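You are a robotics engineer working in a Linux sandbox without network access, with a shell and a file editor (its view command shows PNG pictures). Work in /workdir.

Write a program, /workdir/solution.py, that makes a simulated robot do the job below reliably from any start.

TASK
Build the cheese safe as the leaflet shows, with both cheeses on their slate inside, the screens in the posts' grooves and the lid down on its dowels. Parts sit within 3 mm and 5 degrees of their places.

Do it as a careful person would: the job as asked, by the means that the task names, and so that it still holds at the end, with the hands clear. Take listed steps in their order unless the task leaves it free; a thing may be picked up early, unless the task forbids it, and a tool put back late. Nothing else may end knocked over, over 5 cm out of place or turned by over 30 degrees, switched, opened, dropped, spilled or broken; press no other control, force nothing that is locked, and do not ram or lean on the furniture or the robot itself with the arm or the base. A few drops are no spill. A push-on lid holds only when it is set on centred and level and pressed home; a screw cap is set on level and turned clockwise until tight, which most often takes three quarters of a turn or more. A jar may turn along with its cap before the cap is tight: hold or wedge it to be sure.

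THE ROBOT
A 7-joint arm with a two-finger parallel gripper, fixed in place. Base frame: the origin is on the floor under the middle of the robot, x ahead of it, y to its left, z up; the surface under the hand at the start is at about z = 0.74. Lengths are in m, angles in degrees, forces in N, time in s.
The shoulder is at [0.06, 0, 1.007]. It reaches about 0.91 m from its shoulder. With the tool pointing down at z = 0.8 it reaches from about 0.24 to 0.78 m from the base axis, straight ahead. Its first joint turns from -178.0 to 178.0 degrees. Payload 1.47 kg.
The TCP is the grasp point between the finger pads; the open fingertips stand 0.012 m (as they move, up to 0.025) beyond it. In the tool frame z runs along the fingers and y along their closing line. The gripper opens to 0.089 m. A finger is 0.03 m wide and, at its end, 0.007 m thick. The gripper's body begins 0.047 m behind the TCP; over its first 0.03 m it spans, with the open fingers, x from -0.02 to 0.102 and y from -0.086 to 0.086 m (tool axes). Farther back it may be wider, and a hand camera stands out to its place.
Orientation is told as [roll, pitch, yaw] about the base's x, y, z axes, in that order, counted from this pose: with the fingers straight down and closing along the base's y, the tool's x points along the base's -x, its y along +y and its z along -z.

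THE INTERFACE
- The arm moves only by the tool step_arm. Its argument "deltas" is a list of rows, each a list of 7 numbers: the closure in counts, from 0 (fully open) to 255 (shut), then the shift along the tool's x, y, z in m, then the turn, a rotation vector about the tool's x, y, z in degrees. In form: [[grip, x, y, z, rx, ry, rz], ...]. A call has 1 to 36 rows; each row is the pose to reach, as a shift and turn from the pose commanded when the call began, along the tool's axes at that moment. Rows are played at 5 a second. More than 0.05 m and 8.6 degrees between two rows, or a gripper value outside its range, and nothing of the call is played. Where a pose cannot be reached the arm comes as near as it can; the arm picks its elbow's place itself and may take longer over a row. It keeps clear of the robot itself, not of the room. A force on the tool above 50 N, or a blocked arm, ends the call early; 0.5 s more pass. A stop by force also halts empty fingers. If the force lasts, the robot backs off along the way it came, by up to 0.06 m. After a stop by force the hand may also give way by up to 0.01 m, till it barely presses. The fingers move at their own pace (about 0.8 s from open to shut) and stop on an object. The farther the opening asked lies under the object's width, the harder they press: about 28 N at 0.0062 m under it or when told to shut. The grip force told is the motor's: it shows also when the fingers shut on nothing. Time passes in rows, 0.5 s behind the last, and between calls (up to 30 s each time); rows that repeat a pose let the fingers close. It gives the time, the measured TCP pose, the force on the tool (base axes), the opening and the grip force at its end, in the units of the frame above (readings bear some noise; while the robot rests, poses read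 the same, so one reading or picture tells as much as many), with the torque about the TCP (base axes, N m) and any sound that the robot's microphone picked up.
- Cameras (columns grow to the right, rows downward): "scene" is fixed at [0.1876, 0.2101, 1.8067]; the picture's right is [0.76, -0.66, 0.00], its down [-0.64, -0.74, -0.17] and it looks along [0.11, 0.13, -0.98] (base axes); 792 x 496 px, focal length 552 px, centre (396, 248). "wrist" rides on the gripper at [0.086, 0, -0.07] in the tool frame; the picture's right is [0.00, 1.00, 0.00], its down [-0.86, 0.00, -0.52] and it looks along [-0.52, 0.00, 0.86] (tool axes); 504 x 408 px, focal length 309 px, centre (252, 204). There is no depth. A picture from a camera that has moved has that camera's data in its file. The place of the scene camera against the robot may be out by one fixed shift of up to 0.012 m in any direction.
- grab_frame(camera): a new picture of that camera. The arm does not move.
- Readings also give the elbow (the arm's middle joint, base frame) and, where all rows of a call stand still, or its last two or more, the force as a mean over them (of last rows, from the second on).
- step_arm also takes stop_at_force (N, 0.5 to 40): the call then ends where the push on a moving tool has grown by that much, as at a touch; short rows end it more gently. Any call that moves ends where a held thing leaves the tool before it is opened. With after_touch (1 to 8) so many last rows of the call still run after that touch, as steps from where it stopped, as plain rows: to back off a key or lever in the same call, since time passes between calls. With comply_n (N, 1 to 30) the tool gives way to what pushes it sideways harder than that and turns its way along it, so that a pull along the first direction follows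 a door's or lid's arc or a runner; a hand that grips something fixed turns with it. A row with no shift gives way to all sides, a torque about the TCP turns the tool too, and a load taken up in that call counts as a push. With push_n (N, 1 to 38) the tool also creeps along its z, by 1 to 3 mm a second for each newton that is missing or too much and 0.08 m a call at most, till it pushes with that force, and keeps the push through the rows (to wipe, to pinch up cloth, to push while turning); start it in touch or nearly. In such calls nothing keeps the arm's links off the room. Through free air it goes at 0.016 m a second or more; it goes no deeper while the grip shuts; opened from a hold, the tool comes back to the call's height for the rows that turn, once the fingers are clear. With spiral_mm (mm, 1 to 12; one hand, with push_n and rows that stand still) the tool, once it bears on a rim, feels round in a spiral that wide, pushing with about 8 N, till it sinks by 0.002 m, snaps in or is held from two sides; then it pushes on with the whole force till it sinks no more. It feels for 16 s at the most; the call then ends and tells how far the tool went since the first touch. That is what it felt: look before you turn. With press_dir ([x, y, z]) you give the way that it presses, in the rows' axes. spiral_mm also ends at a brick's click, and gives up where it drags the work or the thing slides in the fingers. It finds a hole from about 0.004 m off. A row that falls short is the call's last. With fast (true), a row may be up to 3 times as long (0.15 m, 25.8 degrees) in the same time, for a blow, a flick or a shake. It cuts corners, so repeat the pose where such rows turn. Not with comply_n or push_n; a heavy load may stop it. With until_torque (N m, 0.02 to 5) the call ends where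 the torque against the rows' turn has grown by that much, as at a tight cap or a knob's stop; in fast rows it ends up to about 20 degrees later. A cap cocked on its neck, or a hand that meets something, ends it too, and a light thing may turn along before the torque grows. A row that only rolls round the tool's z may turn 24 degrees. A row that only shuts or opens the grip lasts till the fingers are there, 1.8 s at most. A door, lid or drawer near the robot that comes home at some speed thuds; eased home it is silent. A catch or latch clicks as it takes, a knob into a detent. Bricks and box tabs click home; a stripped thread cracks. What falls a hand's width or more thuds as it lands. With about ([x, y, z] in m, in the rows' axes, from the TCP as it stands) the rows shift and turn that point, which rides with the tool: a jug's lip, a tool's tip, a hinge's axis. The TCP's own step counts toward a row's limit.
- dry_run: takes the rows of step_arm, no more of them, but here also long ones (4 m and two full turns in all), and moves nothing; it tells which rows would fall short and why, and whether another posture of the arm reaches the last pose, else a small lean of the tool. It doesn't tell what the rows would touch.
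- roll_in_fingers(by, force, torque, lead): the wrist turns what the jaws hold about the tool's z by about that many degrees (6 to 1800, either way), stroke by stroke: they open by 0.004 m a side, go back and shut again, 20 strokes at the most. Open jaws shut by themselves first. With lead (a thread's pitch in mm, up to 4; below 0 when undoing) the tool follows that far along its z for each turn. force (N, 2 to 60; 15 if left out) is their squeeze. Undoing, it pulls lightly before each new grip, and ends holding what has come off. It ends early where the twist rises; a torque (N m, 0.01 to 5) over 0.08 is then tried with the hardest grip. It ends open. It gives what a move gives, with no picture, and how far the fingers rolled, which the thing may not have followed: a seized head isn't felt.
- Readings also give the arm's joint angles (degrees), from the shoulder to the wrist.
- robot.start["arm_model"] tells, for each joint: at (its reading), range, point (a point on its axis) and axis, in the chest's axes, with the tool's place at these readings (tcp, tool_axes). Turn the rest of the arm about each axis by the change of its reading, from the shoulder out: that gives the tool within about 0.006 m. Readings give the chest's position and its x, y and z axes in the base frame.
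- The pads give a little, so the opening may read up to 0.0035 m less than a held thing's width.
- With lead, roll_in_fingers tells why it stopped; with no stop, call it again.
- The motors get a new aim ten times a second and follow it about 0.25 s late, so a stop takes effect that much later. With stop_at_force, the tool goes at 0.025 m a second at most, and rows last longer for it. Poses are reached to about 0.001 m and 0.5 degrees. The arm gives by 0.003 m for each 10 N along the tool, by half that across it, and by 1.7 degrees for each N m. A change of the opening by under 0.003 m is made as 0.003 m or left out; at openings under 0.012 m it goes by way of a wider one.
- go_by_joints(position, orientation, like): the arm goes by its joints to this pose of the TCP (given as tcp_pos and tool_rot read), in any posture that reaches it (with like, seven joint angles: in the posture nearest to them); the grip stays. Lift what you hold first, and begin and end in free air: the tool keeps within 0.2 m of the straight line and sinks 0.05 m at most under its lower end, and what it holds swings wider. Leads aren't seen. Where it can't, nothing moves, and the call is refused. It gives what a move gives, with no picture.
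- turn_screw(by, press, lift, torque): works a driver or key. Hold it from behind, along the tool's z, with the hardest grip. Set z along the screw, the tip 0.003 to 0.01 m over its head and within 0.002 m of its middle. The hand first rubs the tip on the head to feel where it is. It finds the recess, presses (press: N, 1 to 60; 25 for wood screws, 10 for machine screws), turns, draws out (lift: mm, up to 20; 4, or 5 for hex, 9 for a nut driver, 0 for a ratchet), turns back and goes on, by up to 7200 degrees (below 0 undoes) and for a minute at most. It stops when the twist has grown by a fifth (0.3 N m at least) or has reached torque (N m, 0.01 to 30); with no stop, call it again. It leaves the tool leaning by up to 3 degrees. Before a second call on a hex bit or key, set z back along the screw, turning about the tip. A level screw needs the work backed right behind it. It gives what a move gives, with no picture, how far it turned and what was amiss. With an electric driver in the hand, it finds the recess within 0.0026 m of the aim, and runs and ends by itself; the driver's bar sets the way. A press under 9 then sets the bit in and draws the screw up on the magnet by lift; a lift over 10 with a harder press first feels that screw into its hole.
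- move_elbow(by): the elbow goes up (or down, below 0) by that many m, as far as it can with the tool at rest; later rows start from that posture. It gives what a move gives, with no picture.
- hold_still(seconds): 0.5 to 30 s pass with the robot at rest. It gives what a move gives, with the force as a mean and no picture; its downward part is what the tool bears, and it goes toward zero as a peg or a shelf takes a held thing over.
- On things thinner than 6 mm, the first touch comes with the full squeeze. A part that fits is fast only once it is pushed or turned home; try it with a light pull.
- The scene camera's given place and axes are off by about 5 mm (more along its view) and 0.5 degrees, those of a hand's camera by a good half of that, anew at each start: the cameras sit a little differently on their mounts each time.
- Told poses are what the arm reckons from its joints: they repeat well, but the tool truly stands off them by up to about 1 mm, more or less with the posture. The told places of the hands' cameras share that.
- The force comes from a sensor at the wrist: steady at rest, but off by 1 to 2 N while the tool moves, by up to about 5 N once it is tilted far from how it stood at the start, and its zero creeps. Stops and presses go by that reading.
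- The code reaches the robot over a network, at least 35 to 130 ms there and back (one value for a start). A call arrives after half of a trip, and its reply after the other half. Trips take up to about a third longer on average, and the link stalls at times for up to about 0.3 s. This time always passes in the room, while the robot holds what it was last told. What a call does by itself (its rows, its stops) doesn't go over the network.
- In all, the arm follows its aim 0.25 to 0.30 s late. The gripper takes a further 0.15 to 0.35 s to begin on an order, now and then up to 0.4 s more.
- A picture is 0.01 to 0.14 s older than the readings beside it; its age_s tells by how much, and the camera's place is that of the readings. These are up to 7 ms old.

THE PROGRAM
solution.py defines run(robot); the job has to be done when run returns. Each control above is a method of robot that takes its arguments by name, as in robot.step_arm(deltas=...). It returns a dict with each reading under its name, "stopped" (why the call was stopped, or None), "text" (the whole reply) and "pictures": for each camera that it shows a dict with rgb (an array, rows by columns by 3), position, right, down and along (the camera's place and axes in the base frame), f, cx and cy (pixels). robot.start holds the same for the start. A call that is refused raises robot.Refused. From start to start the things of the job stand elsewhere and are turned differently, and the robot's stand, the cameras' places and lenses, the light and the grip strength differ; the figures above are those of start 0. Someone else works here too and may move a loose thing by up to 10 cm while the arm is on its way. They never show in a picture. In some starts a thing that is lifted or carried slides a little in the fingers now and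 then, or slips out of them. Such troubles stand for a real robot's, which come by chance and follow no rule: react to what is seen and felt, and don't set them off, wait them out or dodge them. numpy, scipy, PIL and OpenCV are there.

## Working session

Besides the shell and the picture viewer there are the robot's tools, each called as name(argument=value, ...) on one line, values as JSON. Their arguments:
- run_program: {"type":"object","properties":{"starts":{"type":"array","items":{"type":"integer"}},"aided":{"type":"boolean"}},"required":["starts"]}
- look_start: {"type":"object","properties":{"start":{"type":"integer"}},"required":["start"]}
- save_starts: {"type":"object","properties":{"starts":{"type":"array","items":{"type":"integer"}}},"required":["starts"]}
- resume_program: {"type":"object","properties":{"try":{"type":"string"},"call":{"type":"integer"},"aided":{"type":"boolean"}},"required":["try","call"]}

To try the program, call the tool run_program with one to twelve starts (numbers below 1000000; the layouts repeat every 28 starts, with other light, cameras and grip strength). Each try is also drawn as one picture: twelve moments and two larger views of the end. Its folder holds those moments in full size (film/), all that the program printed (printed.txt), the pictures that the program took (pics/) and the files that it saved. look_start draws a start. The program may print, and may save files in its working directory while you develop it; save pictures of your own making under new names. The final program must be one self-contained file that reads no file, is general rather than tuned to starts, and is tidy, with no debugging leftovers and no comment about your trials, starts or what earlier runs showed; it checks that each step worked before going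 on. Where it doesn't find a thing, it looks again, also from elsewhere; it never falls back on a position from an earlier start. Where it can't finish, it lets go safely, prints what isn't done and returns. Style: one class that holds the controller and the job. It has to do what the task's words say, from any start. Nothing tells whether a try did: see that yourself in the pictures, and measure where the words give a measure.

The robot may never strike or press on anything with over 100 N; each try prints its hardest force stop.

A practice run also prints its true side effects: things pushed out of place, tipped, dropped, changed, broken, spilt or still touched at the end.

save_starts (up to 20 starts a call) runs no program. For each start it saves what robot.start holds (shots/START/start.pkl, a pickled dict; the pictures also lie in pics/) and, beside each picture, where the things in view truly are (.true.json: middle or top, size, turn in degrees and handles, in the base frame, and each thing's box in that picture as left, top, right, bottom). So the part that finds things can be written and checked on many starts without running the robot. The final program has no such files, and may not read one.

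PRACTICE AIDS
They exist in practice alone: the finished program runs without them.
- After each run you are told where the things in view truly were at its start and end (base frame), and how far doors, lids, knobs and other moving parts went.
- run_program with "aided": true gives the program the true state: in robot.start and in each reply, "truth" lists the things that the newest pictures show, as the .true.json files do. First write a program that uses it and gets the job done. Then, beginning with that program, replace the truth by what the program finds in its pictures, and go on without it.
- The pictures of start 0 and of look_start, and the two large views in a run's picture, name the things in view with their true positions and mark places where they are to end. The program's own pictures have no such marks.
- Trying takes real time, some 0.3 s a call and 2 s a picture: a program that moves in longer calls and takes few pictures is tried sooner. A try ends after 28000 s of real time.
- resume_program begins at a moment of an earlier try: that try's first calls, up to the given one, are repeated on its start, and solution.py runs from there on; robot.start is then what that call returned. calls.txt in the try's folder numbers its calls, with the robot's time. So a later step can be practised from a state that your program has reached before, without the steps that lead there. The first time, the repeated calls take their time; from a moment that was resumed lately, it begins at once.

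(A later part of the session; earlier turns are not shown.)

```bash
cd /workdir && cat build.sh && wc -l src/*.py && cat src/a_head.py src/b_shapes.py
```

```text
#!/bin/bash
cd /workdir; cat src/[a-e]_*.py > final.py
if [ "$1" = final ]; then cp final.py solution.py; else cat final.py src/z_dev.py > solution.py; fi
python -c "import ast;ast.parse(open('solution.py').read())" && wc -l final.py
  125 src/a_head.py
  204 src/b_shapes.py
  236 src/c_vision.py
   66 src/d_parts.py
  431 src/e_job.py
   60 src/z_dev.py
 1122 total
"""Builds the cheese safe: posts, slate, cheeses, screens and lid, in the leaflet's order.

Every part is found by laying a shape model over the wrist camera's pictures: first by its
colours, then by its edges. Poses are 4x4 matrices in the robot's base frame.
"""
from types import SimpleNamespace

import cv2
import numpy as np
from numpy.linalg import inv, norm
from scipy.ndimage import gaussian_filter1d, maximum_filter1d
from scipy.spatial import ConvexHull
from scipy.spatial.transform import Rotation

TABLE = 0.74
SHOULDER = np.array([0.06, 0.0, 1.007])
FULL_OPENING = 0.0889
DOWN = np.diag([-1.0, 1.0, -1.0, 1.0])
CORNERS = np.array([(1, 1), (-1, 1), (-1, -1), (1, -1)])


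# ---------------------------------------------------------------- poses

def pose(x=0.0, y=0.0, z=0.0, yaw=0.0, pitch=0.0, roll=0.0):
    T = np.eye(4)
    T[:3, :3] = Rotation.from_euler("xyz", [roll, pitch, yaw], degrees=True).as_matrix()
    T[:3, 3] = x, y, z
    return T


def motion(steps):
    """Poses from rows of a shift (m) and a rotation vector (degrees)."""
    steps = np.asarray(steps, float)
    T = np.tile(np.eye(4), steps.shape[:-1] + (1, 1))
    T[..., :3, :3] = Rotation.from_rotvec(steps[..., 3:], degrees=True).as_matrix()
    T[..., :3, 3] = steps[..., :3]
    return T


def step_between(A, B):
    """Shift and rotation vector, in the axes of A, that lead from A to B."""
    D = inv(A) @ B
    return np.r_[D[:3, 3], Rotation.from_matrix(D[:3, :3]).as_rotvec(degrees=True)]


def apply(T, points):
    return points @ np.swapaxes(T[..., :3, :3], -1, -2) + T[..., None, :3, 3]


def raised(T, by):
    return pose(z=by) @ T


def at_height(T, z):
    return raised(T, z - T[2, 3])


def wrap(angle, period=360):
    return (angle + period / 2) % period - period / 2


def azimuth(T):
    return np.degrees(np.arctan2(T[1, 3], T[0, 3] - SHOULDER[0]))


def radius(T):
    return np.hypot(T[0, 3] - SHOULDER[0], T[1, 3])


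def heading(T):
    return np.degrees(np.arctan2(-T[0, 1], T[1, 1]))


def distance(A, B):
    return norm(A[:3, 3] - B[:3, 3])


def tilt(T):
    return np.degrees(np.arccos(min(1.0, abs(T[2, 2]))))


def twist(T):
    """Angle of the last joint for this pose of the tool."""
    return wrap(azimuth(T) - heading(T) - 180)


def stretch(T):
    """How far upper arm and forearm must span for this pose of the tool."""
    d = T[:3, 3] - 0.247 * T[:3, 2] - SHOULDER
    along = d @ T[:3, 2]
    return np.hypot(along, norm(d - along * T[:3, 2]) - 0.076)


def polar(r, bearing, z, roll=0.0, lean=0.0):
    """Tool pose by distance and bearing from the arm's axis, last joint and outward lean."""
    return pose(SHOULDER[0], yaw=bearing) @ pose(r, 0, z, pitch=-lean) @ pose(yaw=-roll - 180) @ DOWN


def line(A, B, pace):
    """Poses from A (left out) to B, at most pace m and 8 degrees apart."""
    step = step_between(A, B)
    count = int(max(1, np.ceil(norm(step[:3]) / pace), np.ceil(norm(step[3:]) / 8)))
    return list(A @ motion(np.outer(np.arange(1, count + 1) / count, step)))


def to_polar(T):
    """Radius, bearing, height, last joint and lean (a rotation vector) of a pose of the tool."""
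    upright = polar(radius(T), azimuth(T), T[2, 3], twist(T))
    return np.r_[radius(T), azimuth(T), T[2, 3], twist(T), step_between(upright, T)[3:]]


def swing(A, B, widest):
    """Poses from A (left out) to B round the arm's axis, the last joint staying within its range."""
    a, b = to_polar(A), to_polar(B)
    stations = [a, np.r_[min(a[0], widest), a[1:]], np.r_[min(b[0], widest), b[1:]], b]
    poses = []
    for p, q in zip(stations, stations[1:]):
        d = q - p
        length = norm([d[0], d[2], np.radians(d[1]) * max(p[0], q[0])])
        count = int(np.ceil(max(length / 0.04, norm([d[1] - d[3], *d[4:]]) / 7.5)))
        for k in range(1, count + 1):
            c = p + d * k / count
            poses.append(polar(*c[:4]) @ motion(np.r_[0, 0, 0, c[4:]]))
    return poses


# ---------------------------------------------------------------- shapes

YELLOW, WOOD, GREEN, GREY, WHITE, ORANGE, BLUE, DARK, FLOOR = range(9)
MESH = None


def ring(z, *size, at=(0.0, 0.0), count=24):
    """Points of a level circle (one size) or the corners of a level rectangle (two half sizes)."""
    angles = np.arange(count) * 2 * np.pi / count
    xy = size[0] * np.c_[np.cos(angles), np.sin(angles)] if len(size) == 1 else CORNERS * size
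    return np.c_[xy + at, np.full(len(xy), z)]


def along(a, b, spacing):
    count = int(np.ceil(norm(np.subtract(b, a)) / spacing))
    return a + np.outer((np.arange(count) + 0.5) / count, np.subtract(b, a))


def outline(corners, spacing):
    return np.vstack([along(a, b, spacing) for a, b in zip(corners, np.roll(corners, -1, 0))])


def block(colour, z0, z1, *size, at=(0.0, 0.0)):
    return colour, ring(z0, *size, at=at), ring(z1, *size, at=at)


def shape(solids, probes, holes=(), spacing=0.003, short_spacing=0.003):
    """A part made of convex solids, with the points of its edges and its colour probes.

    A solid is a colour and the rings that span it; a hole is a ring in a wooden top face.
    A probe is a colour, a weight (below 0: that colour must not be seen) and its points.
    """
    hulls = [(colour, ConvexHull(np.vstack(rings))) for colour, *rings in solids]
    planes = [np.unique(hull.equations.round(6), axis=0) for _, hull in hulls]
    rows = []

    def add_edge(a, b, first, second, colour, own):
        points = along(a, b, spacing if norm(b - a) > 0.013 else short_spacing)
        for k, (other, _) in enumerate(hulls):
            if k != own and other == colour:
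                points = points[(points @ planes[k][:, :3].T + planes[k][:, 3]).max(1) > 2e-4]
        rows.extend(np.r_[p, (b - a) / norm(b - a), first, second, colour] for p in points)

    for own, (colour, hull) in enumerate(hulls):
        normals = hull.equations[:, :3]
        for i, neighbours in enumerate(hull.neighbors):
            for j in neighbours:
                if colour is not MESH and i < j and normals[i] @ normals[j] < 0.9999:
                    a, b = hull.points[np.intersect1d(hull.simplices[i], hull.simplices[j])]
                    add_edge(a, b, normals[i], normals[j], colour, own)
    for rim in holes:
        for a, b in zip(rim, np.roll(rim, -1, 0)):
            inward = rim.mean(0) - (a + b) / 2
            for p in along(a, b, spacing / 2):
                rows.append(np.r_[p, (b - a) / norm(b - a), 0, 0, 1, 0.001 * inward / norm(inward) - (0, 0, 1), WOOD])
    rows = np.array(rows)
    return SimpleNamespace(
        points=rows[:, :3], tangents=rows[:, 3:6], faces=rows[:, 6:12].reshape(-1, 2, 3),
        colours=rows[:, 12].astype(int), planes=np.vstack(planes),
        first_planes=np.cumsum([0] + [len(p) for p in planes[:-1]]),
        corners=np.vstack([hull.points for _, hull in hulls]), probes=probes)


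def group(members):
    """One shape made of several, each given with its pose in the group."""
    starts = np.cumsum([0] + [len(m.planes) for m, _ in members])
    return SimpleNamespace(
        points=np.vstack([apply(T, m.points) for m, T in members]),
        tangents=np.vstack([m.tangents @ T[:3, :3].T for m, T in members]),
        faces=np.vstack([m.faces @ T[:3, :3].T for m, T in members]),
        colours=np.concatenate([m.colours for m, _ in members]),
        planes=np.vstack([m.planes @ inv(T) for m, T in members]),
        first_planes=np.concatenate([m.first_planes + n for (m, _), n in zip(members, starts)]),
        corners=np.vstack([apply(T, m.corners) for m, T in members]),
        probes=[(colour, weight * (0.4 if k else 1), apply(T, points))
                for k, (m, T) in enumerate(members) for colour, weight, points in m.probes])


def board_probes(half_x, half_y, z, colour, margin=0.007):
    """The colour just inside a board's outline, and none of it just outside."""
    return [(colour, 1, outline(ring(z, half_x - margin, half_y - margin), 0.02)),
            (colour, -1, outline(ring(z / 2, half_x + 1.5 * margin, half_y + 1.5 * margin), 0.02))]


SOCKETS = CORNERS * (0.085, 0.065)
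HOLDER_SOCKETS = [(x, 0.0) for x in (-0.087, -0.029, 0.029, 0.087)]
RACK_SLOTS = (-0.06, -0.02, 0.02, 0.06)
RACK_WALLS = (-0.0716, -0.04, 0.0, 0.04, 0.0716)
BOARD = 0.02
POST_BODY, POST_TOP, TENON = 0.115, 0.1275, 0.012
SCREEN_HEIGHT, RACK_FLOOR, RACK_TOP = 0.1133, 0.008, 0.028
SLATE_THICKNESS = 0.006


def base_shape():
    return shape(
        [block(WOOD, 0, BOARD, 0.108, 0.088)],
        board_probes(0.108, 0.088, BOARD, WOOD) + [
            (WOOD, 1, outline(ring(BOARD, 0.055, 0.035), 0.02)),
            (WOOD, -0.5, ring(BOARD, 0.085, 0.065))],
        [ring(BOARD, 0.0071, 0.0071, at=at) for at in SOCKETS], 0.004)


def holder_shape():
    return shape([block(WOOD, 0, BOARD, 0.115, 0.032)], board_probes(0.115, 0.032, BOARD, WOOD),
                 [ring(BOARD, 0.0077, 0.0077, at=at) for at in HOLDER_SOCKETS])


def post_shape():
    """The origin is at the shoulder, where the tenon begins."""
    ribs = [(WOOD, ring(0, 0.0044, 0.0044, at=c * 0.00765), ring(0.1095, 0.0044, 0.0044, at=c * 0.00765),
             ring(POST_BODY, 0.0026, 0.0026, at=c * 0.00775)) for c in CORNERS]
    return shape(
        ribs + [block(WOOD, 0, POST_BODY, 0.006, 0.006),
                (WOOD, ring(POST_BODY, 0.005), ring(0.1237, 0.005), ring(POST_TOP, 0.0028)),
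                (WOOD, ring(0, 0.007, 0.007), ring(-0.008, 0.007, 0.007), ring(-TENON, 0.005, 0.005))],
        [(WOOD, 1, np.vstack([along((*c * 0.007, 0.02), (*c * 0.007, 0.125), 0.021) for c in CORNERS]))],
        spacing=0.004, short_spacing=0.0015)


def screen_shape(half):
    rail, top, middle = 0.016, SCREEN_HEIGHT, half - 0.008
    stiles = [(GREEN, ring(0, 0.0065, 0.0019, at=at), ring(0.004, 0.008, 0.003, at=at),
               ring(top - 0.004, 0.008, 0.003, at=at), ring(top, 0.0065, 0.0019, at=at))
              for at in ((-middle, 0), (middle, 0))]
    frame = np.array([(-middle, 0, 0.03), (-middle, 0, top - 0.006), (middle, 0, top - 0.006), (middle, 0, 0.03)])
    return shape(
        stiles + [block(GREEN, 0, rail, half - 0.0145, 0.003), block(GREEN, top - rail, top, half - 0.0145, 0.003),
                  block(MESH, rail, top - rail, half - rail, 0.0003)],
        [(GREEN, 1, np.vstack([along(a, b, 0.012) for a, b in zip(frame, frame[1:])])),
         (GREEN, -0.5, np.vstack([along((x, 0, 0.06), (x, 0, top), 0.012) for x in (-half - 0.01, half + 0.01)]))],
        spacing=0.005, short_spacing=0.0005)


def rack_shape():
    walls = [block(WOOD, RACK_FLOOR, RACK_TOP, 0.045, 0.0084 if abs(y) > 0.06 else 0.0167, at=(0, y)) for y in RACK_WALLS]
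    return shape([block(WOOD, 0, RACK_FLOOR, 0.082, 0.080)] + walls,
                 [(YELLOW, -1, outline(ring(RACK_FLOOR, 0.076, 0.074), 0.02))])


def slate_shape():
    return shape(
        [block(GREY, 0, SLATE_THICKNESS, 0.068, 0.047), block(WOOD, SLATE_THICKNESS, 0.051, 0.007),
         (WOOD, ring(0.0495, 0.007), ring(0.0525, 0.009), ring(0.068, 0.009), ring(0.071, 0.006))],
        board_probes(0.068, 0.047, SLATE_THICKNESS, GREY, 0.006) + [(WOOD, 0.7, along((0, 0, 0.02), (0, 0, 0.07), 0.01))])


def cheese_probes(colour, z, inside, outside):
    return [(colour, 1, np.vstack([inside, inside * (0.4, 0.4, 1)])),
            (colour, -0.7, outside), (YELLOW, 0.3, outside * (1, 1, 0) + (0, 0, z))]


def round_shape():
    return shape([(WHITE, ring(0, 0.0195), ring(0.0026, 0.0222), ring(0.0262, 0.0222), ring(0.031, 0.0182))],
                 cheese_probes(WHITE, 0.015, ring(0.02, 0.017, count=12), ring(0.015, 0.034, count=16)))


def square_shape():
    def section(z, half):
        return np.vstack([ring(z, half, half - 0.003), ring(z, half - 0.003, half)])
    return shape([(ORANGE, section(0, 0.019), section(0.0026, 0.021), section(0.0222, 0.021), section(0.025, 0.019))],
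                 cheese_probes(ORANGE, 0.013, outline(ring(0.018, 0.017, 0.017), 0.008),
                               outline(ring(0.013, 0.029, 0.029), 0.011)))


def lid_shape():
    return shape(
        [block(WOOD, 0, 0.010, 0.108, 0.088), (GREEN, ring(0.010, 0.074, 0.054), ring(0.018, 0.04, 0.02)),
         (WOOD, ring(0.018, 0.015), ring(0.0405, 0.015), ring(0.0433, 0.0128))],
        board_probes(0.108, 0.088, 0.010, WOOD) + [
            (GREEN, 1.5, outline(ring(0.012, 0.067, 0.047), 0.02)), (WOOD, 1, outline(ring(0.010, 0.081, 0.061), 0.02))],
        [ring(0.010, 0.006, at=at, count=12) for at in SOCKETS], 0.004)


def finger_boxes(opening):
    """Corners of the fingers' links in the tool's frame, from the tips back."""
    gap = opening / 2
    tip = 0.025 - 0.013 * (opening / FULL_OPENING) ** 2
    levels = ((tip, gap, gap + 0.008), (tip - 0.04, gap, gap + 0.016), (tip - 0.052, gap + 0.002, gap + 0.021),
              (tip - 0.065, gap + 0.002, gap + 0.04))
    return [np.array([(x, side * y, z) for x in (-0.015, 0.015) for z, *span in pair for y in span])
            for side in (-1, 1) for pair in zip(levels, levels[1:])]


def hand_points(opening):
    """Points all over the side of the hand that meets things first, in the tool's frame."""
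    fingers = [outline(box[[k, k + 1, k + 5, k + 4]], 0.008) for box in finger_boxes(opening) for k in (0, 2)]
    palm = [outline(ring(-0.047, 0.028 * k, 0.05 * k), 0.008) for k in (0.5, 1)]
    camera = [outline(ring(-0.047, 0.018 * k, 0.02 * k, at=(0.084, 0)), 0.008) for k in (0.5, 1)]
    wrist = [outline(ring(z, 0.05, 0.05), 0.008) for z in (-0.085, -0.11)]
    return np.vstack(fingers + palm + camera + wrist)


def clearance(points, model, T):
    """How near the points come to the part at T (below 0: inside it)."""
    depths = apply(inv(T), points) @ model.planes[:, :3].T + model.planes[:, 3]
    return np.maximum.reduceat(depths, model.first_planes, 1).min()


def displacement(model, A, B):
    """The farthest that any corner of the part moves between two poses."""
    return norm(apply(A, model.corners) - apply(B, model.corners), axis=1).max()
```

```bash
cd /workdir && cat src/c_vision.py src/d_parts.py
```

```text
# ---------------------------------------------------------------- pictures

# Mean and spread of log(R/G), log(G/B) and log(G), with the table's own colour as the reference.
PALETTE = np.array([
    (0.00, 0.00, 0.00, 0.025, 0.090, 0.25),
    (0.09, -0.46, -0.20, 0.050, 0.085, 0.35),
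    (-0.27, -0.65, -0.28, 0.055, 0.065, 0.30),
    (-0.14, -0.85, -0.88, 0.032, 0.045, 0.22),
    (-0.09, -0.72, 0.10, 0.028, 0.050, 0.20),
    (0.32, -0.19, -0.38, 0.070, 0.070, 0.27),
    (-0.25, -1.30, -1.10, 0.120, 0.150, 0.45),
    (0.00, -0.70, -1.80, 0.150, 0.250, 0.30),
    (0.17, -0.61, -0.95, 0.070, 0.060, 0.30)])


def colour_features(rgb):
    log = np.log(cv2.GaussianBlur(rgb.astype(np.float32), (0, 0), 0.8) + 6)
    return np.dstack([log[..., 0] - log[..., 1], log[..., 1] - log[..., 2], log[..., 1]])


def colour_shares(rgb):
    """For each pixel, how likely it is to show each colour of the palette."""
    features = colour_features(rgb)
    table = (features[..., 1] > 0.66) & (features[..., 0] < 0.25) & (features[..., 2] > 4.2)
    features -= np.median(features[table], 0) if table.mean() > 0.02 else np.float32((0.15, 0.84, 5.08))
    cost = (((features[..., None, :] - PALETTE[:, :3]) / PALETTE[:, 3:]) ** 2).sum(-1)
    likelihood = (1 + cost / 8) ** -5.5 / PALETTE[:, 3:].prod(1)
    return (likelihood / (likelihood.sum(-1, keepdims=True) + 0.5)).astype(np.float32)


def project(view, points):
    local = (points - view.camera[:3, 3]) @ view.camera[:3, :3]
    return local[..., :2] / np.maximum(local[..., 2:], 0.005) * view.focal + view.centre


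def make_view(picture, tool, opening, correction):
    """A picture with its camera's pose, its colours and the pixels that the fingers leave free."""
    camera = pose(*picture["position"])
    axes = np.c_[picture["right"], picture["down"], picture["along"]]
    camera[:3, :3] = Rotation.from_matrix(axes).as_matrix()
    view = SimpleNamespace(
        told=camera, camera=camera @ correction, tool=tool, focal=picture["f"],
        centre=np.array([picture["cx"], picture["cy"]]) - 0.5,
        tones=np.sqrt(picture["rgb"].astype(np.float32)), shares=colour_shares(picture["rgb"]))
    view.free = np.pad(np.ones(np.subtract(view.tones.shape[:2], 4), np.uint8), 2)
    for corners in finger_boxes(opening):
        pixels = project(view, apply(tool, corners))
        cv2.fillConvexPoly(view.free, cv2.convexHull(pixels.round().astype(np.int32)), 0)
    return view


def pixel_index(view, pixels):
    rows, columns = view.free.shape
    return (np.clip(pixels[..., 1] + 0.5, 0, rows - 1).astype(int),
            np.clip(pixels[..., 0] + 0.5, 0, columns - 1).astype(int))


def colour_score(model, poses, views):
    """How well the colours in the views agree with the part at each of the poses (1 at best)."""
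    total = 0
    for colour, weight, points in model.probes:
        world, agree, seen = apply(poses, points), 0, 0
        for view in views:
            index = pixel_index(view, project(view, world))
            share, free = view.shares[..., colour][index], view.free[index]
            agree, seen = agree + free * (share if weight > 0 else 1 - share), seen + free
        total += abs(weight) * np.log(0.05 + ((agree + 0.04) / (seen + 0.1)).mean(-1))
    return np.exp(total / sum(abs(weight) for _, weight, _ in model.probes))


def evolve(score, candidates, spread, rng, climbers=128):
    """The best row found by letting the best candidates climb, ever fewer and in ever finer steps."""
    values = score(candidates)
    while climbers:
        parents = candidates[np.argsort(-values)[:climbers]]
        jitter = rng.normal(size=(climbers, 8 + 400 // climbers, len(spread))) * spread
        jitter[:, 0] = 0
        tried = parents[:, None] + jitter
        results = score(tried.reshape(-1, len(spread))).reshape(climbers, -1)
        candidates, values = tried[np.arange(climbers), results.argmax(1)], results.max(1)
        climbers, spread = climbers // 2, spread * 0.75
    return candidates[0]


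def search(model, T, views, span, rng, count=6000):
    """The pose within the span around T whose colours fit best, and its score."""
    def score(steps):
        return np.concatenate([colour_score(model, T @ motion(part), views)
                               for part in np.array_split(steps, len(steps) // 4000 + 1)])
    span = np.asarray(span, float)
    spread = np.minimum(span / 2, [0.009] * 3 + [8] * 3)
    best = evolve(score, rng.uniform(-1, 1, (count, 6)) * span, spread, rng)
    return T @ motion(best), score(best[None])[0]


def hidden(points, eye, model, T):
    """Which of the points the part at T hides from the eye."""
    back = inv(T)
    near = apply(back, points) @ model.planes[:, :3].T + model.planes[:, 3] + 2e-4
    far = apply(back, eye[None]) @ model.planes[:, :3].T + model.planes[:, 3] + 2e-4
    crossing = near / (near - far + 1e-12)
    enter = np.maximum.reduceat(np.where(near > far, crossing, 0), model.first_planes, 1)
    leave = np.minimum.reduceat(np.where(near > far, 1, crossing), model.first_planes, 1)
    return (leave > np.maximum(enter, 0)).any(1)


REACH_PX = np.arange(-20, 20.1, 0.5)


def edge_evidence(model, T, view, others):
    """The part's visible edge points, and how much the picture looks like that edge at each offset."""
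    eye = view.camera[:3, 3]
    points = apply(T, model.points)
    faces = model.faces @ T[:3, :3].T
    facing = (faces * (eye - points)[:, None]).sum(-1)
    rim = facing[:, 0] * facing[:, 1] < 0
    crease = (facing.min(1) > 0) & ((faces[:, 0] * faces[:, 1]).sum(1) < 0.8)
    pixels = project(view, points)
    keep = np.flatnonzero((rim | crease) & (view.free[pixel_index(view, pixels)] > 0))
    for other, where in [(model, T), *others]:
        keep = keep[~hidden(points[keep], eye, other, where)]
    tangents = model.tangents[keep] @ T[:3, :3].T
    across = np.cross(tangents, points[keep] - eye)
    usable = norm(across, axis=1) > 0.15 * norm(points[keep] - eye, axis=1)
    keep, across = keep[usable], across[usable]
    if len(keep) < 8:
        return None
    across *= np.where((across * faces[keep].sum(1)).sum(1) < 0, -1, 1)[:, None]
    normals = (across @ view.camera[:3, :3])[:, :2]
    normals /= norm(normals, axis=1, keepdims=True)
    lines = (pixels[keep, None] + normals[:, None] * REACH_PX[:, None]).astype(np.float32)
    sideways = (normals[:, None, ::-1] * (1, -1)).astype(np.float32)
    tones = sum(cv2.remap(view.tones, lines + k * sideways, None, cv2.INTER_LINEAR) for k in (-1, 0, 1)) / 3
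    contrast = gaussian_filter1d(norm(np.roll(tones, -2, 1) - np.roll(tones, 2, 1), axis=2), 1.0, axis=1)
    index = pixel_index(view, lines)
    own = view.shares[index + (model.colours[keep, None],)]
    inner, outer = np.roll(own, 4, 1), np.roll(own, -4, 1)
    fitting = (0.3 + 0.7 * inner) * np.where(rim[keep, None], 1 - 0.4 * outer, 0.2 + 0.4 * outer)
    peaks = (contrast == maximum_filter1d(contrast, 5, axis=1)) & (contrast > 0.25) & (view.free[index] > 0)
    peaks[:, :5] = peaks[:, -5:] = False
    before, after = np.roll(contrast, 1, 1), np.roll(contrast, -1, 1)
    offsets = REACH_PX + 0.25 * (after - before) / np.maximum(2 * contrast - before - after, 1e-6)
    return SimpleNamespace(view=view, points=model.points[keep], pixels=pixels[keep], normals=normals, rim=rim[keep],
                           strength=peaks * fitting * contrast / (contrast + 0.8), offsets=offsets)


def sensitivity(edges, T, frame):
    """Pixels that each edge point moves along its normal per m and degree of a step in the frame."""
    view, points = edges.view, apply(T, edges.points)
    local = apply(inv(view.camera), points)
    slope = np.c_[edges.normals, -(edges.normals * local[:, :2]).sum(1) / local[:, 2]] * view.focal / local[:, 2:]
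    slope = slope @ view.camera[:3, :3].T @ frame[:3, :3]
    return np.c_[slope, np.radians(np.cross(apply(inv(frame), points), slope))]


def nearest_edges(edges, T, window):
    """Offset from each edge point at T to the best picture edge within the window, and its weight."""
    moved = ((project(edges.view, apply(T, edges.points)) - edges.pixels) * edges.normals).sum(1)
    gaps = edges.offsets - moved[:, None]
    weights = edges.strength / (1 + (gaps / window) ** 2) ** 2
    pick = np.arange(len(gaps)), weights.argmax(1)
    return gaps[pick], weights[pick]


def solve(rows, gaps, weights, spread, so_far):
    """Weighted least-squares step, with the whole step held to the given spread."""
    rows = rows * spread
    prior = np.divide(so_far, spread, out=np.zeros(len(spread)), where=spread > 0)
    return spread * np.linalg.solve(rows.T @ (rows * weights[:, None]) + np.eye(len(spread)),
                                    rows.T @ (weights * gaps) - prior)


def fit(model, start, views, spread, rng, others=(), frame=None):
    """Lays the part's edges on the pictures' edges. Gives the pose and the share of edges found.

    The spread tells how far the pose may be off along and about the frame's axes.
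    """
    frame = start if frame is None else frame
    spread, step = np.asarray(spread, float), np.zeros(6)
    T = start
    for scale in (1.0, 0.4, 0.0):
        found = [e for e in (edge_evidence(model, T, view, others) for view in views) if e]
        if not found:
            return start, 0.0
        rows = np.vstack([sensitivity(e, T, frame) for e in found])
        if scale:
            blurred = gaussian_filter1d(np.vstack([e.strength for e in found]), 1.5 + 1.5 * scale, axis=1)

            def score(steps):
                index = np.clip(2 * (steps @ rows.T - REACH_PX[0]) + 0.5, 0, len(REACH_PX) - 1).astype(int)
                strain = (((step + steps) / np.maximum(spread, 1e-9)) ** 2).sum(1)
                return blurred[np.arange(len(rows)), index].mean(1) / (1 + 0.02 * strain)
            step = step + evolve(score, rng.normal(size=(1500, 6)) * spread * scale, spread * scale / 3, rng, 8)
        for window in (2.0, 1.5, 1.0, 1.0, 1.0):
            T = frame @ motion(step) @ inv(frame) @ start
            gaps, weights = np.hstack([nearest_edges(e, T, window) for e in found])
            step = step + solve(rows, gaps, weights, spread, step)
        T = frame @ motion(step) @ inv(frame) @ start
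    rim = np.concatenate([e.rim for e in found])
    return T, float(((abs(gaps) < 1.2) & (weights > 0.08))[rim].sum() / (rim.sum() + 5))


def camera_correction(model, T, views, rng, others=()):
    """The error in the wrist camera's told place, from views of one part lying on the table."""
    found = []
    for view in views:
        own, share = fit(model, T, [view], (0.005, 0.005, 0.003, 0.3, 0.3, 1), rng, others)
        edges = edge_evidence(model, own, view, others)
        if share > 0.6 and edges.rim.sum() > 180:
            gaps, edges.weights = nearest_edges(edges, own, 1.0)
            edges.targets = edges.pixels + edges.normals * gaps[:, None]
            found.append(edges)
    spread = np.array([0.01, 0.01, 0, 0, 0, 2] + [0.004] * 3 + [0.4] * 3)
    step = np.zeros(12)
    for _ in range(6 if found else 0):
        now = T @ motion(step[:6])
        for e in found:
            e.view.camera = e.view.told @ motion(step[6:])
        rows = np.vstack([np.c_[sensitivity(e, now, now), -sensitivity(e, now, e.view.camera)] for e in found])
        gaps = np.concatenate([((e.targets - project(e.view, apply(now, e.points))) * e.normals).sum(1) for e in found])
        step += solve(rows, gaps, np.concatenate([e.weights for e in found]), spread, step)
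    return motion(step[6:]), T @ motion(step[:6]), len(found)


def label_score(T, views):
    """How blue the middle of the front face looks, for the base at T."""
    points = apply(T, np.vstack([along((-0.03, -0.088, z), (0.03, -0.088, z), 0.003) for z in (0.007, 0.013)]))
    scores = [-9.0]
    for view in views:
        towards = view.camera[:3, 3] - points.mean(0)
        index = pixel_index(view, project(view, points))
        if -T[:3, 1] @ towards > 0.12 * norm(towards) and view.free[index].all():
            scores.append(np.mean(view.tones[index] @ (-1, 0, 1)))
    return max(scores)


# ---------------------------------------------------------------- the kit

REACH = 0.643
SLIDE = 0.035
ON_TABLE = (0.003, 0.003, 0, 0, 0, 2)


def thing(name, model, carrier=None, place=None, play=ON_TABLE, **handling):
    """Something on the table.

    carrier, place: what it stands in, and where in that it starts.
    play: how far its pose may differ from the expected one, along and about its own axes.
    Parts also have these:
    grasps: poses of the tool in the part's frame, each with a cost.
    width, opening, squeeze: its size between the pads, and the openings to come with and to hold with.
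    wobble: how far it may shift in the fingers, along and about the tool's axes.
    seats: its equally good places in the base's frame.
    draw: the straight pull that frees it from where it stands.
    approach, entry: heights over its seat for the first and the last look.
    push: the force that seats it; snug: whether it goes into or onto something.
    """
    return SimpleNamespace(name=name, model=model, carrier=carrier, place=place, play=play, pose=None, **handling)


def grasps_from_above(height, turn, leans, lift=0.0):
    return [(pose(z=height + lift * abs(lean) / 20, yaw=yaw, pitch=lean) @ DOWN, abs(lean) / 10)
            for yaw in range(0, 360, turn) for lean in sorted({*leans, *(-a for a in leans)})]


def turned(x, y, z, turn, first=0):
    return [pose(x, y, z, yaw) for yaw in range(first, first + 360, turn)]


def make_posts(holder):
    model = post_shape()
    return [thing("post", model, holder, pose(*at, BOARD), (0.0015, 0.0015, 0.0003, 0.5, 0.5, 1),
                  grasps=grasps_from_above(0.091, 90, (0, 8, 16)), width=0.024, opening=0.042, squeeze=0,
                  wobble=(0.0015, 0.0007, 0.003, 0.3, 1, 0.7), seats=[], draw=0.02,
                  approach=0.02 + SLIDE, entry=0.017, push=8, snug=True) for at in HOLDER_SOCKETS]


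def make_slate():
    return thing("slate", slate_shape(), grasps=grasps_from_above(0.067, 90, (0, 15)), width=0.018, opening=0.045,
                 squeeze=0, wobble=(0.002, 0.001, 0.003, 0.7, 1.5, 3), seats=turned(0, 0, BOARD, 180), draw=0.02,
                 approach=POST_TOP + 0.02, entry=0.012, push=4, snug=False)


def make_cheese(name, model, width, x, turn):
    return thing(name, model, grasps=grasps_from_above(0.026, turn, (0, 12, 24), 0.003), width=width, opening=0.068,
                 squeeze=width - 0.0018, wobble=(0.002, 0.001, 0.003, 1, 1.5, 1), draw=0.02,
                 seats=turned(x, 0, BOARD + SLATE_THICKNESS, turn), approach=0.085, entry=0.012, push=3, snug=False)


def make_screen(name, model, rack, slot):
    return thing(name, model, rack, pose(0, slot, RACK_FLOOR), (0.003, 0.001, 0.0003, 0.7, 0.1, 0.5),
                 grasps=grasps_from_above(SCREEN_HEIGHT - 0.011, 180, (0, 12)), width=0.006, opening=0.022, squeeze=0,
                 wobble=(0.001, 0.0006, 0.003, 0.3, 0.5, 0.5), seats=[], draw=0.026,
                 approach=POST_TOP + 0.025, entry=POST_TOP + 0.005, push=10, snug=True)


def make_lid():
    return thing("lid", lid_shape(), grasps=grasps_from_above(0.045, 30, (0, 8, 16, 24, 32), 0.003), width=0.03,
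                 opening=0.06, squeeze=0, wobble=(0.002, 0.001, 0.003, 0.7, 1.5, 2), draw=0.02,
                 seats=turned(0, 0, BOARD + POST_BODY, 180), approach=0.02 + SLIDE, entry=0.017, push=12, snug=True)
```

```bash
cd /workdir && cat src/e_job.py
```

```text
class CheeseSafeBuilder:
    """Drives the arm and does the job. A step that goes wrong raises RuntimeError and is tried again."""

    def __init__(self, robot):
        self.robot = robot
        self.rng = np.random.default_rng(0)
        self.correction = np.eye(4)
        self.closure = 0
        self.held = self.in_hand = None
        self.note(robot.start)
        self.aim = self.tool

        self.base = thing("base", base_shape(), play=(0.0015, 0.0015, 0, 0, 0, 0.7))
        self.holder = thing("post holder", holder_shape())
        self.rack = thing("screen rack", rack_shape())
        self.posts = make_posts(self.holder)
        self.slate = make_slate()
        self.cheeses = [make_cheese("round cheese", round_shape(), 0.044, -0.038, 30),
                        make_cheese("square cheese", square_shape(), 0.042, 0.038, 90)]
        kinds = [("short screen", screen_shape(0.058))] * 2 + [("long screen", screen_shape(0.078))] * 2
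        self.screens = [make_screen(*kind, self.rack, slot) for kind, slot in zip(kinds, RACK_SLOTS)]
        self.lid = make_lid()
        self.parts = [*self.posts, self.slate, *self.cheeses, *self.screens, self.lid]
        self.things = [self.base, self.holder, self.rack, *self.parts]

    # ------------------------------------------------------------ arm

    def note(self, reply):
        self.reading = reply
        roll, pitch, yaw = reply["tool_rot"]
        self.tool = pose(*reply["tcp_pos"], yaw, pitch, roll) @ DOWN
        if self.held:
            self.held.pose = self.tool @ self.in_hand

    def play(self, poses, **options):
        """Sends the tool through the poses; tells whether it got to the last one."""
        for first in range(0, len(poses), 20):
            batch = poses[first:first + 20]
            rows = [[self.closure, *map(float, step_between(self.aim, T))] for T in batch]
            self.note(self.robot.step_arm(deltas=rows, **options))
            miss = step_between(batch[-1], self.tool)
            if self.reading["stopped"] or "out of reach" in self.reading["text"] or norm(miss[:3]) > 0.004:
                self.aim = self.tool
                return False
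            self.aim = batch[-1] @ motion(0.3 * miss)
        return True

    def reachable(self, T):
        """The pose, leaned outward about the held part's foot as far as the arm's reach demands."""
        pivot = pose(*(T @ self.in_hand if self.held else T)[:3, 3], azimuth(T))
        for lean in np.arange(0, 45, 0.25):
            leaned = pivot @ pose(pitch=-lean) @ inv(pivot) @ T
            if stretch(leaned) < REACH:
                break
        return leaned

    def within_reach(self, poses):
        eased = [self.aim]
        for T in poses:
            eased += line(eased[-1], self.reachable(T), 0.048)
        return eased[1:]

    def follow(self, poses):
        """A move through free air, ending at rest."""
        if not self.play(self.within_reach(poses + poses[-1:])):
            raise RuntimeError(f"the arm was stopped ({self.reading['stopped'] or 'out of reach'})")

    def move(self, T, pace=0.03):
        self.follow(line(self.aim, T, pace))

    def feel(self, T, force):
        """A slow move that ends at a touch; tells whether it got all the way."""
        return self.play(self.within_reach(line(self.aim, T, 0.01)), stop_at_force=force)

    def safe_height(self, T):
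        """The height at which the tool, turned as in T, and its load pass over everything."""
        top = max([apply(t.pose, t.model.corners)[:, 2].max() for t in self.others(self.held)] + [TABLE + 0.15])
        if self.held:
            return top + SLIDE + max(0.025, T[2, 3] - apply(T @ self.in_hand, self.held.model.corners)[:, 2].min())
        return top + 0.05

    def travel(self, goal):
        """Up, round and down to the goal, or straight there if it is close by."""
        step = step_between(self.aim, goal)
        if norm((goal - self.aim)[:2, 3]) < 0.012 and norm(step[3:]) < 10:
            return self.move(goal)
        height = max(self.safe_height(self.aim), self.safe_height(goal))
        up, over = (at_height(T, max(height, T[2, 3])) for T in (self.aim, goal))
        self.follow(line(self.aim, up, 0.025) + swing(up, over, 0.63) + line(over, goal, 0.03))

    def unwind(self, T):
        """Goes to a pose high over the table by the joints, ending with the elbow up."""
        angles = Rotation.from_matrix((T @ DOWN)[:3, :3]).as_euler("xyz", degrees=True)
        self.note(self.robot.go_by_joints(position=T[:3, 3].tolist(), orientation=angles.tolist(),
                                          like=[float(azimuth(T)), 10, 0, 90, 0, 80, float(twist(T))]))
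        self.aim = self.tool

    def set_opening(self, opening):
        """The fingers go to this opening during the next move."""
        self.closure = int(np.clip(round(255 * (1 - opening / FULL_OPENING)), 0, 255))

    def grip(self, opening):
        self.set_opening(opening)
        self.play([self.aim])

    def holding(self):
        """Whether the part is still between the fingers."""
        if self.held and (abs(self.reading["opening"] - self.held.width) > 0.004 or self.reading["gripper_force"] < 1):
            self.held = None
        return self.held is not None

    # ------------------------------------------------------------ eyes

    def look(self):
        picture = self.robot.grab_frame(camera="wrist")["pictures"]["wrist"]
        return make_view(picture, self.tool, self.reading["opening"], self.correction)

    def members(self, carrier):
        return [t for t in self.things if t.carrier is carrier]

    def others(self, *left_out):
        return [t for t in self.things if t.pose is not None and not any(t is u for u in left_out)]

    def shape_of(self, item):
        """The shape to look for, and the things in it: holder and rack go together with what they hold."""
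        members = [] if item is self.base else self.members(item)
        places = [m.place if item.pose is None else inv(item.pose) @ m.pose for m in members]
        return group([(item.model, np.eye(4)), *zip((m.model for m in members), places)]), [item, *members]

    def settle(self, item, T):
        """Takes T as the item's pose; what stands in it goes along."""
        for member in self.members(item):
            member.pose = T @ (member.place if item.pose is None else inv(item.pose) @ member.pose)
        item.pose = T

    def match(self, item, starts, views, spread, axes=None):
        """The best edge fit of the item from any of the starting poses, and the share of edges found."""
        model, own = self.shape_of(item)
        others = [(t.model, t.pose) for t in self.others(*own) if distance(t.pose, starts[0]) < 0.3]
        return max((fit(model, T, views, spread, self.rng, others, axes) for T in starts), key=lambda f: f[1])

    def confirm(self, item, views):
        """Whether the item is seen about where it was; its pose is brought up to date."""
        T, share = self.match(item, [item.pose], views, item.play)
        if share < 0.5 or colour_score(item.model, T[None], views)[0] < 0.5:
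            return False
        self.settle(item, T)
        return True

    def discover(self, item, views, near=None):
        """Looks for an item that rests on the table: all over it, or within a hand's length of a pose."""
        model, _ = self.shape_of(item)
        if near is None:
            T, score = search(model, pose(0.3, 0.3, TABLE), views, (0.55, 0.55, 0, 0, 0, 180), self.rng, 80000)
        else:
            T, score = search(model, pose(*near[:2, 3], TABLE), views, (0.13, 0.13, 0, 0, 0, 180), self.rng, 12000)
        T, share = self.match(item, [T, T @ pose(yaw=20), T @ pose(yaw=-20)], views, (0.005, 0.005, 0, 0, 0, 4))
        if score < 0.75 or share < 0.4:
            return False
        if item.pose is not None and item is self.base and abs(wrap(heading(T) - heading(item.pose))) > 90:
            T = T @ pose(yaw=180)
        item.carrier = None
        self.settle(item, T)
        return True

    def overhead(self, r, bearing):
        """A view straight down from high over the table."""
        self.travel(polar(np.clip(r - 0.04, 0.36, 0.6), bearing, 1.11, lean=28))
        return self.look()

    def sweep(self, r=0.55, bearings=(90, 58, 26, -6)):
        return [self.overhead(r, bearing) for bearing in bearings]

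    def find(self, item):
        """Looks for an item from over its last place, then over the whole table from two distances."""
        if item.pose is not None:
            views = [self.overhead(radius(item.pose), azimuth(item.pose))]
            if self.discover(item, views, item.pose):
                return
        for r, bearings in ((0.48, (-25, 5, 35, 65, 95)), (0.64, (105, 80, 55, 30, 5, -20))):
            if self.discover(item, self.sweep(r, bearings)):
                return
        raise LookupError(f"the {item.name} is nowhere to be seen")

    def survey(self):
        """Finds the base, corrects the camera's place on it, and then finds the rest."""
        self.set_opening(FULL_OPENING)
        self.unwind(polar(0.51, 90, 1.11, lean=28))
        views = self.sweep()
        if not self.discover(self.base, views):
            self.find(self.base)
        views += self.calibrate(views)
        for item in (self.holder, self.rack, self.slate, *self.cheeses, self.lid):
            if not self.discover(item, views[:4]):
                self.find(item)

    def calibrate(self, earlier):
        """Views the base from three sides, for the camera's true place and for the side with the label."""
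        views = []
        for yaws, out, height in (((90, 70, 110), 0.07, 0.97), ((0, 180), 0.04, 0.93), ((-90, -70, -110), 0.07, 0.97)):
            choices = [at_height(self.base.pose, height) @ pose(yaw=yaw) @ pose(out, yaw=180) @ DOWN for yaw in yaws]
            self.travel(min(choices, key=lambda T: max(abs(twist(T)), 160)))
            views.append(self.look())
        self.correction, self.base.pose, used = camera_correction(self.base.model, self.base.pose, earlier + views, self.rng)
        if used < 3:
            raise LookupError("the base isn't seen clearly")
        for view in earlier + views:
            view.camera = view.told @ self.correction
        self.base.pose = max((self.base.pose @ pose(yaw=yaw) for yaw in (0, 180)),
                             key=lambda T: label_score(T, earlier + views))
        return views

    def sight(self, part, view):
        """Whether the view shows a part that isn't held, where it was or nearby."""
        if part.carrier and not self.confirm(part.carrier, [view]) and part.carrier is not self.base:
            return self.discover(part.carrier, [view], part.carrier.pose) and self.confirm(part, [view])
        return self.confirm(part, [view])

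    def sight_held(self, slides):
        """Measures how the part sits in the fingers, and where the base is."""
        if not self.holding():
            raise RuntimeError("it slipped out")
        part, view = self.held, self.look()
        T, share = self.match(part, [raised(part.pose, -s) for s in slides], [view], part.wobble, view.tool)
        if share > 0.5:
            part.pose, self.in_hand = T, inv(view.tool) @ T
        if part is not self.lid:
            self.confirm(self.base, [view])
        return share > 0.5

    # ------------------------------------------------------------ handling

    def effort(self, tool, part, rise):
        """How awkward a pose of the tool is: for the arm's reach, for its last joint, and for lack of room."""
        cost = 500 * max(0.0, stretch(raised(tool, rise)) - REACH) + (twist(tool) / 180) ** 2
        cost += max(0.0, abs(twist(tool)) - 160)
        points = apply(tool, hand_points(part.opening))
        for other in self.others(part):
            if distance(other.pose, tool) < 0.3:
                cost += 4 * max(0.0, 1 - clearance(points, other.model, other.pose) / 0.008) ** 2
        return cost

    def best_seat(self, part, grasp):
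        return min(((self.effort(self.base.pose @ seat @ grasp, part, part.entry / 2), k)
                    for k, seat in enumerate(part.seats)))

    def choose_grasp(self, part):
        """The grasp that suits both taking the part and putting it in its place."""
        options = sorted(((cost + self.effort(part.pose @ grasp, part, 0.01) + norm(step_between(self.aim, part.pose @ grasp)[3:]) / 400, k)
                          for k, (grasp, cost) in enumerate(part.grasps)))
        best = min(options[:10], key=lambda o: o[0] + self.best_seat(part, part.grasps[o[1]][0])[0])
        return part.grasps[best[1]][0]

    def approach(self, part):
        """Brings the open hand over the part and follows it until it is seen to stay; gives the grasp."""
        self.set_opening(part.opening)
        for _ in range(8):
            before, grasp = part.pose, self.choose_grasp(part)
            self.travel(raised(part.pose @ grasp, 0.07))
            if not self.sight(part, self.look()):
                self.recover(part)
            elif distance(before, part.pose) < 0.008:
                return grasp
        raise RuntimeError("it doesn't stay in view")

    def recover(self, part):
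        self.find(part)

    def take(self, part):
        """Grips the part and draws it from where it stands."""
        grasp = self.approach(part)
        if part.carrier is self.rack and stretch(part.pose @ grasp) > REACH + 0.008:
            grasp = self.bring_nearer(part)
        else:
            before = part.pose
            self.move(raised(part.pose @ grasp, 0.055))
            if not self.feel(part.pose @ grasp, 5) and distance(self.tool, part.pose @ grasp) > 0.004:
                raise RuntimeError("the fingers met something")
            if part.carrier is None and not (self.sight(part, self.look()) and distance(before, part.pose) < 0.003):
                raise RuntimeError("it has moved")
        self.close_on(part, part.pose)
        if not self.feel(raised(self.aim, part.draw), 15) and self.holding():
            self.feel(raised(self.aim, part.draw), 25)
        part.carrier = None
        if not self.holding():
            raise RuntimeError("it slipped out")

    def close_on(self, part, T):
        self.in_hand = inv(self.tool) @ T
        self.grip(part.squeeze)
        self.held = part
        if not self.holding():
            raise RuntimeError("the fingers didn't get it")

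    def bring_nearer(self, screen):
        """Pinches a screen that is out of upright reach, stands it on a nearer wall of the rack, and
        slides the fingers down over it."""
        upright = min((grasp for grasp, cost in screen.grasps if cost == 0), key=lambda g: abs(twist(screen.pose @ g)))
        top = screen.pose @ pose(z=SCREEN_HEIGHT) @ pose(*-upright[:3, 3]) @ upright
        pinches = [top @ pose(roll=side * lean) @ pose(z=-0.018) for lean in range(35) for side in (1, -1)]
        pinch = next((T for T in pinches if stretch(raised(T, 0.03)) < REACH), None)
        stands = [self.rack.pose @ pose(0, y, RACK_TOP, heading(inv(self.rack.pose) @ screen.pose)) for y in RACK_WALLS]
        stands = [T for T in stands if stretch(T @ upright) < REACH - 0.004]
        if pinch is None or not stands:
            raise LookupError(f"the {screen.name} is out of reach")
        stand = min(stands, key=lambda T: distance(T, screen.pose))
        self.move(raised(pinch, 0.03))
        if not self.feel(pinch, 5) and distance(self.tool, pinch) > 0.003:
            raise RuntimeError("the fingers met something")
        self.close_on(screen, pinch @ pose(z=0.018) @ DOWN @ pose(z=-SCREEN_HEIGHT))
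        self.move(raised(pinch, 0.03), 0.005)
        screen.carrier = None
        hold = stand @ upright @ pose(z=-0.029)
        self.move(raised(hold, 0.012), 0.012)
        self.feel(raised(hold, -0.005), 3)
        if not self.holding():
            raise RuntimeError("it slipped out")
        self.held, screen.pose = None, stand
        self.grip(0.013)
        self.move(stand @ upright, 0.01)
        return upright

    def put(self, part):
        """Carries the held part to its seat, lines it up by sight, seats it and lets go."""
        seat = part.seats[self.best_seat(part, inv(self.in_hand))[1]]

        def tool_at(height):
            return raised(self.base.pose @ seat, height) @ inv(self.in_hand)

        self.travel(tool_at(part.approach))
        if not self.sight_held(np.arange(-0.003, SLIDE + 0.01, 0.005)):
            raise RuntimeError("it isn't seen in the fingers")
        self.move(tool_at(max(part.entry, part.approach - SLIDE / 2)), 0.015)
        for _ in range(3):
            if not self.feel(tool_at(part.entry), 5):
                self.move(raised(self.aim, 0.01))
            self.sight_held(np.arange(0, SLIDE, 0.005))
            if displacement(part.model, part.pose, self.reachable(tool_at(part.entry)) @ self.in_hand) < 0.001:
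                break
        self.move(tool_at(part.entry), 0.01)
        self.feel(tool_at(-0.006), part.push)
        if part.snug and self.tool[2, 3] - tool_at(0)[2, 3] > 0.002:
            self.work_in(part, tool_at)
        if not self.holding():
            raise RuntimeError("it slipped out")
        if self.tool[2, 3] - tool_at(0)[2, 3] > 0.005:
            self.move(tool_at(part.approach), 0.01)
            raise RuntimeError("it doesn't go home")
        self.let_go(part)
        return seat

    def work_in(self, part, tool_at):
        """The part stopped short of its seat: feels round for the way in, and presses."""
        self.sight_held(np.arange(0, SLIDE, 0.005))
        if self.tool[2, 3] - tool_at(0)[2, 3] > 0.002:
            down = (-self.aim[2, :3]).tolist()
            self.play([self.aim] * 2, push_n=part.push + 6, spiral_mm=3, press_dir=down)
            self.aim = self.tool
            self.feel(tool_at(-0.006), part.push)

    def let_go(self, part):
        self.held = None
        self.grip(part.opening)
        self.move(raised(self.aim, 0.07), 0.015)

    def check(self, part, seat):
        """Whether the part, let go of, is seen to sit in its place."""
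        view = self.look()
        self.confirm(self.base, [view])
        target = self.base.pose @ seat
        spread = (0.002, 0.002, 0.002, 0.7, 0.7, 1) if part.snug else (0.002, 0.002, 0, 0, 0, 2)
        part.pose, share = self.match(part, [target, raised(target, 0.005)] if part.snug else [target], [view], spread)
        off = step_between(target, part.pose)
        part.carrier = self.base
        return share > 0.5 and norm(off[:3]) < 0.0022 and norm(off[3:]) < 3

    def install(self, part):
        """Takes and places a part until it is seen in its place."""
        for _ in range(8):
            try:
                if not self.holding():
                    self.take(part)
                if self.check(part, self.put(part)):
                    return
            except RuntimeError as mishap:
                print(f"{part.name}: {mishap}; trying again")
                if not self.holding():
                    self.let_go(part)
        raise LookupError(f"the {part.name} won't go into its place")

    # ------------------------------------------------------------ the job

    def assign_seats(self):
        """Posts and screens each get a place of their own; the far ones are filled first."""
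        def far_first(places):
            return sorted(places, key=lambda seats: -radius(self.base.pose @ seats[0]))
        self.posts.sort(key=lambda post: distance(post.pose, self.base.pose))
        self.parts[:4] = self.posts
        corners = far_first([turned(*at, BOARD, 90) for at in SOCKETS])
        ends = far_first([turned(x, 0, BOARD, 180, 90) for x in (-0.085, 0.085)])
        sides = far_first([turned(0, y, BOARD, 180) for y in (-0.065, 0.065)])
        for part, seats in zip(self.posts + self.screens, corners + ends + sides):
            part.seats = seats

    def stand_down(self):
        """Sets down what is still held, and takes the hand up clear of the work."""
        if self.holding():
            self.feel(raised(self.aim, -0.2), 4)
            self.let_go(self.held)
        self.move(at_height(self.aim, max(self.aim[2, 3], 1.03)))

    def run(self):
        left = self.parts
        try:
            self.survey()
            self.assign_seats()
            while left:
                self.install(left[0])
                left = left[1:]
        except (LookupError, RuntimeError, self.robot.Refused) as trouble:
            print(f"Stopped: {trouble}.")
        try:
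            self.stand_down()
        except (RuntimeError, self.robot.Refused) as trouble:
            print(f"The hand may not be clear: {trouble}.")
        print("Not in place: " + ", ".join(part.name for part in left) if left else "The cheese safe is built.")


def run(robot):
    CheeseSafeBuilder(robot).run()
```

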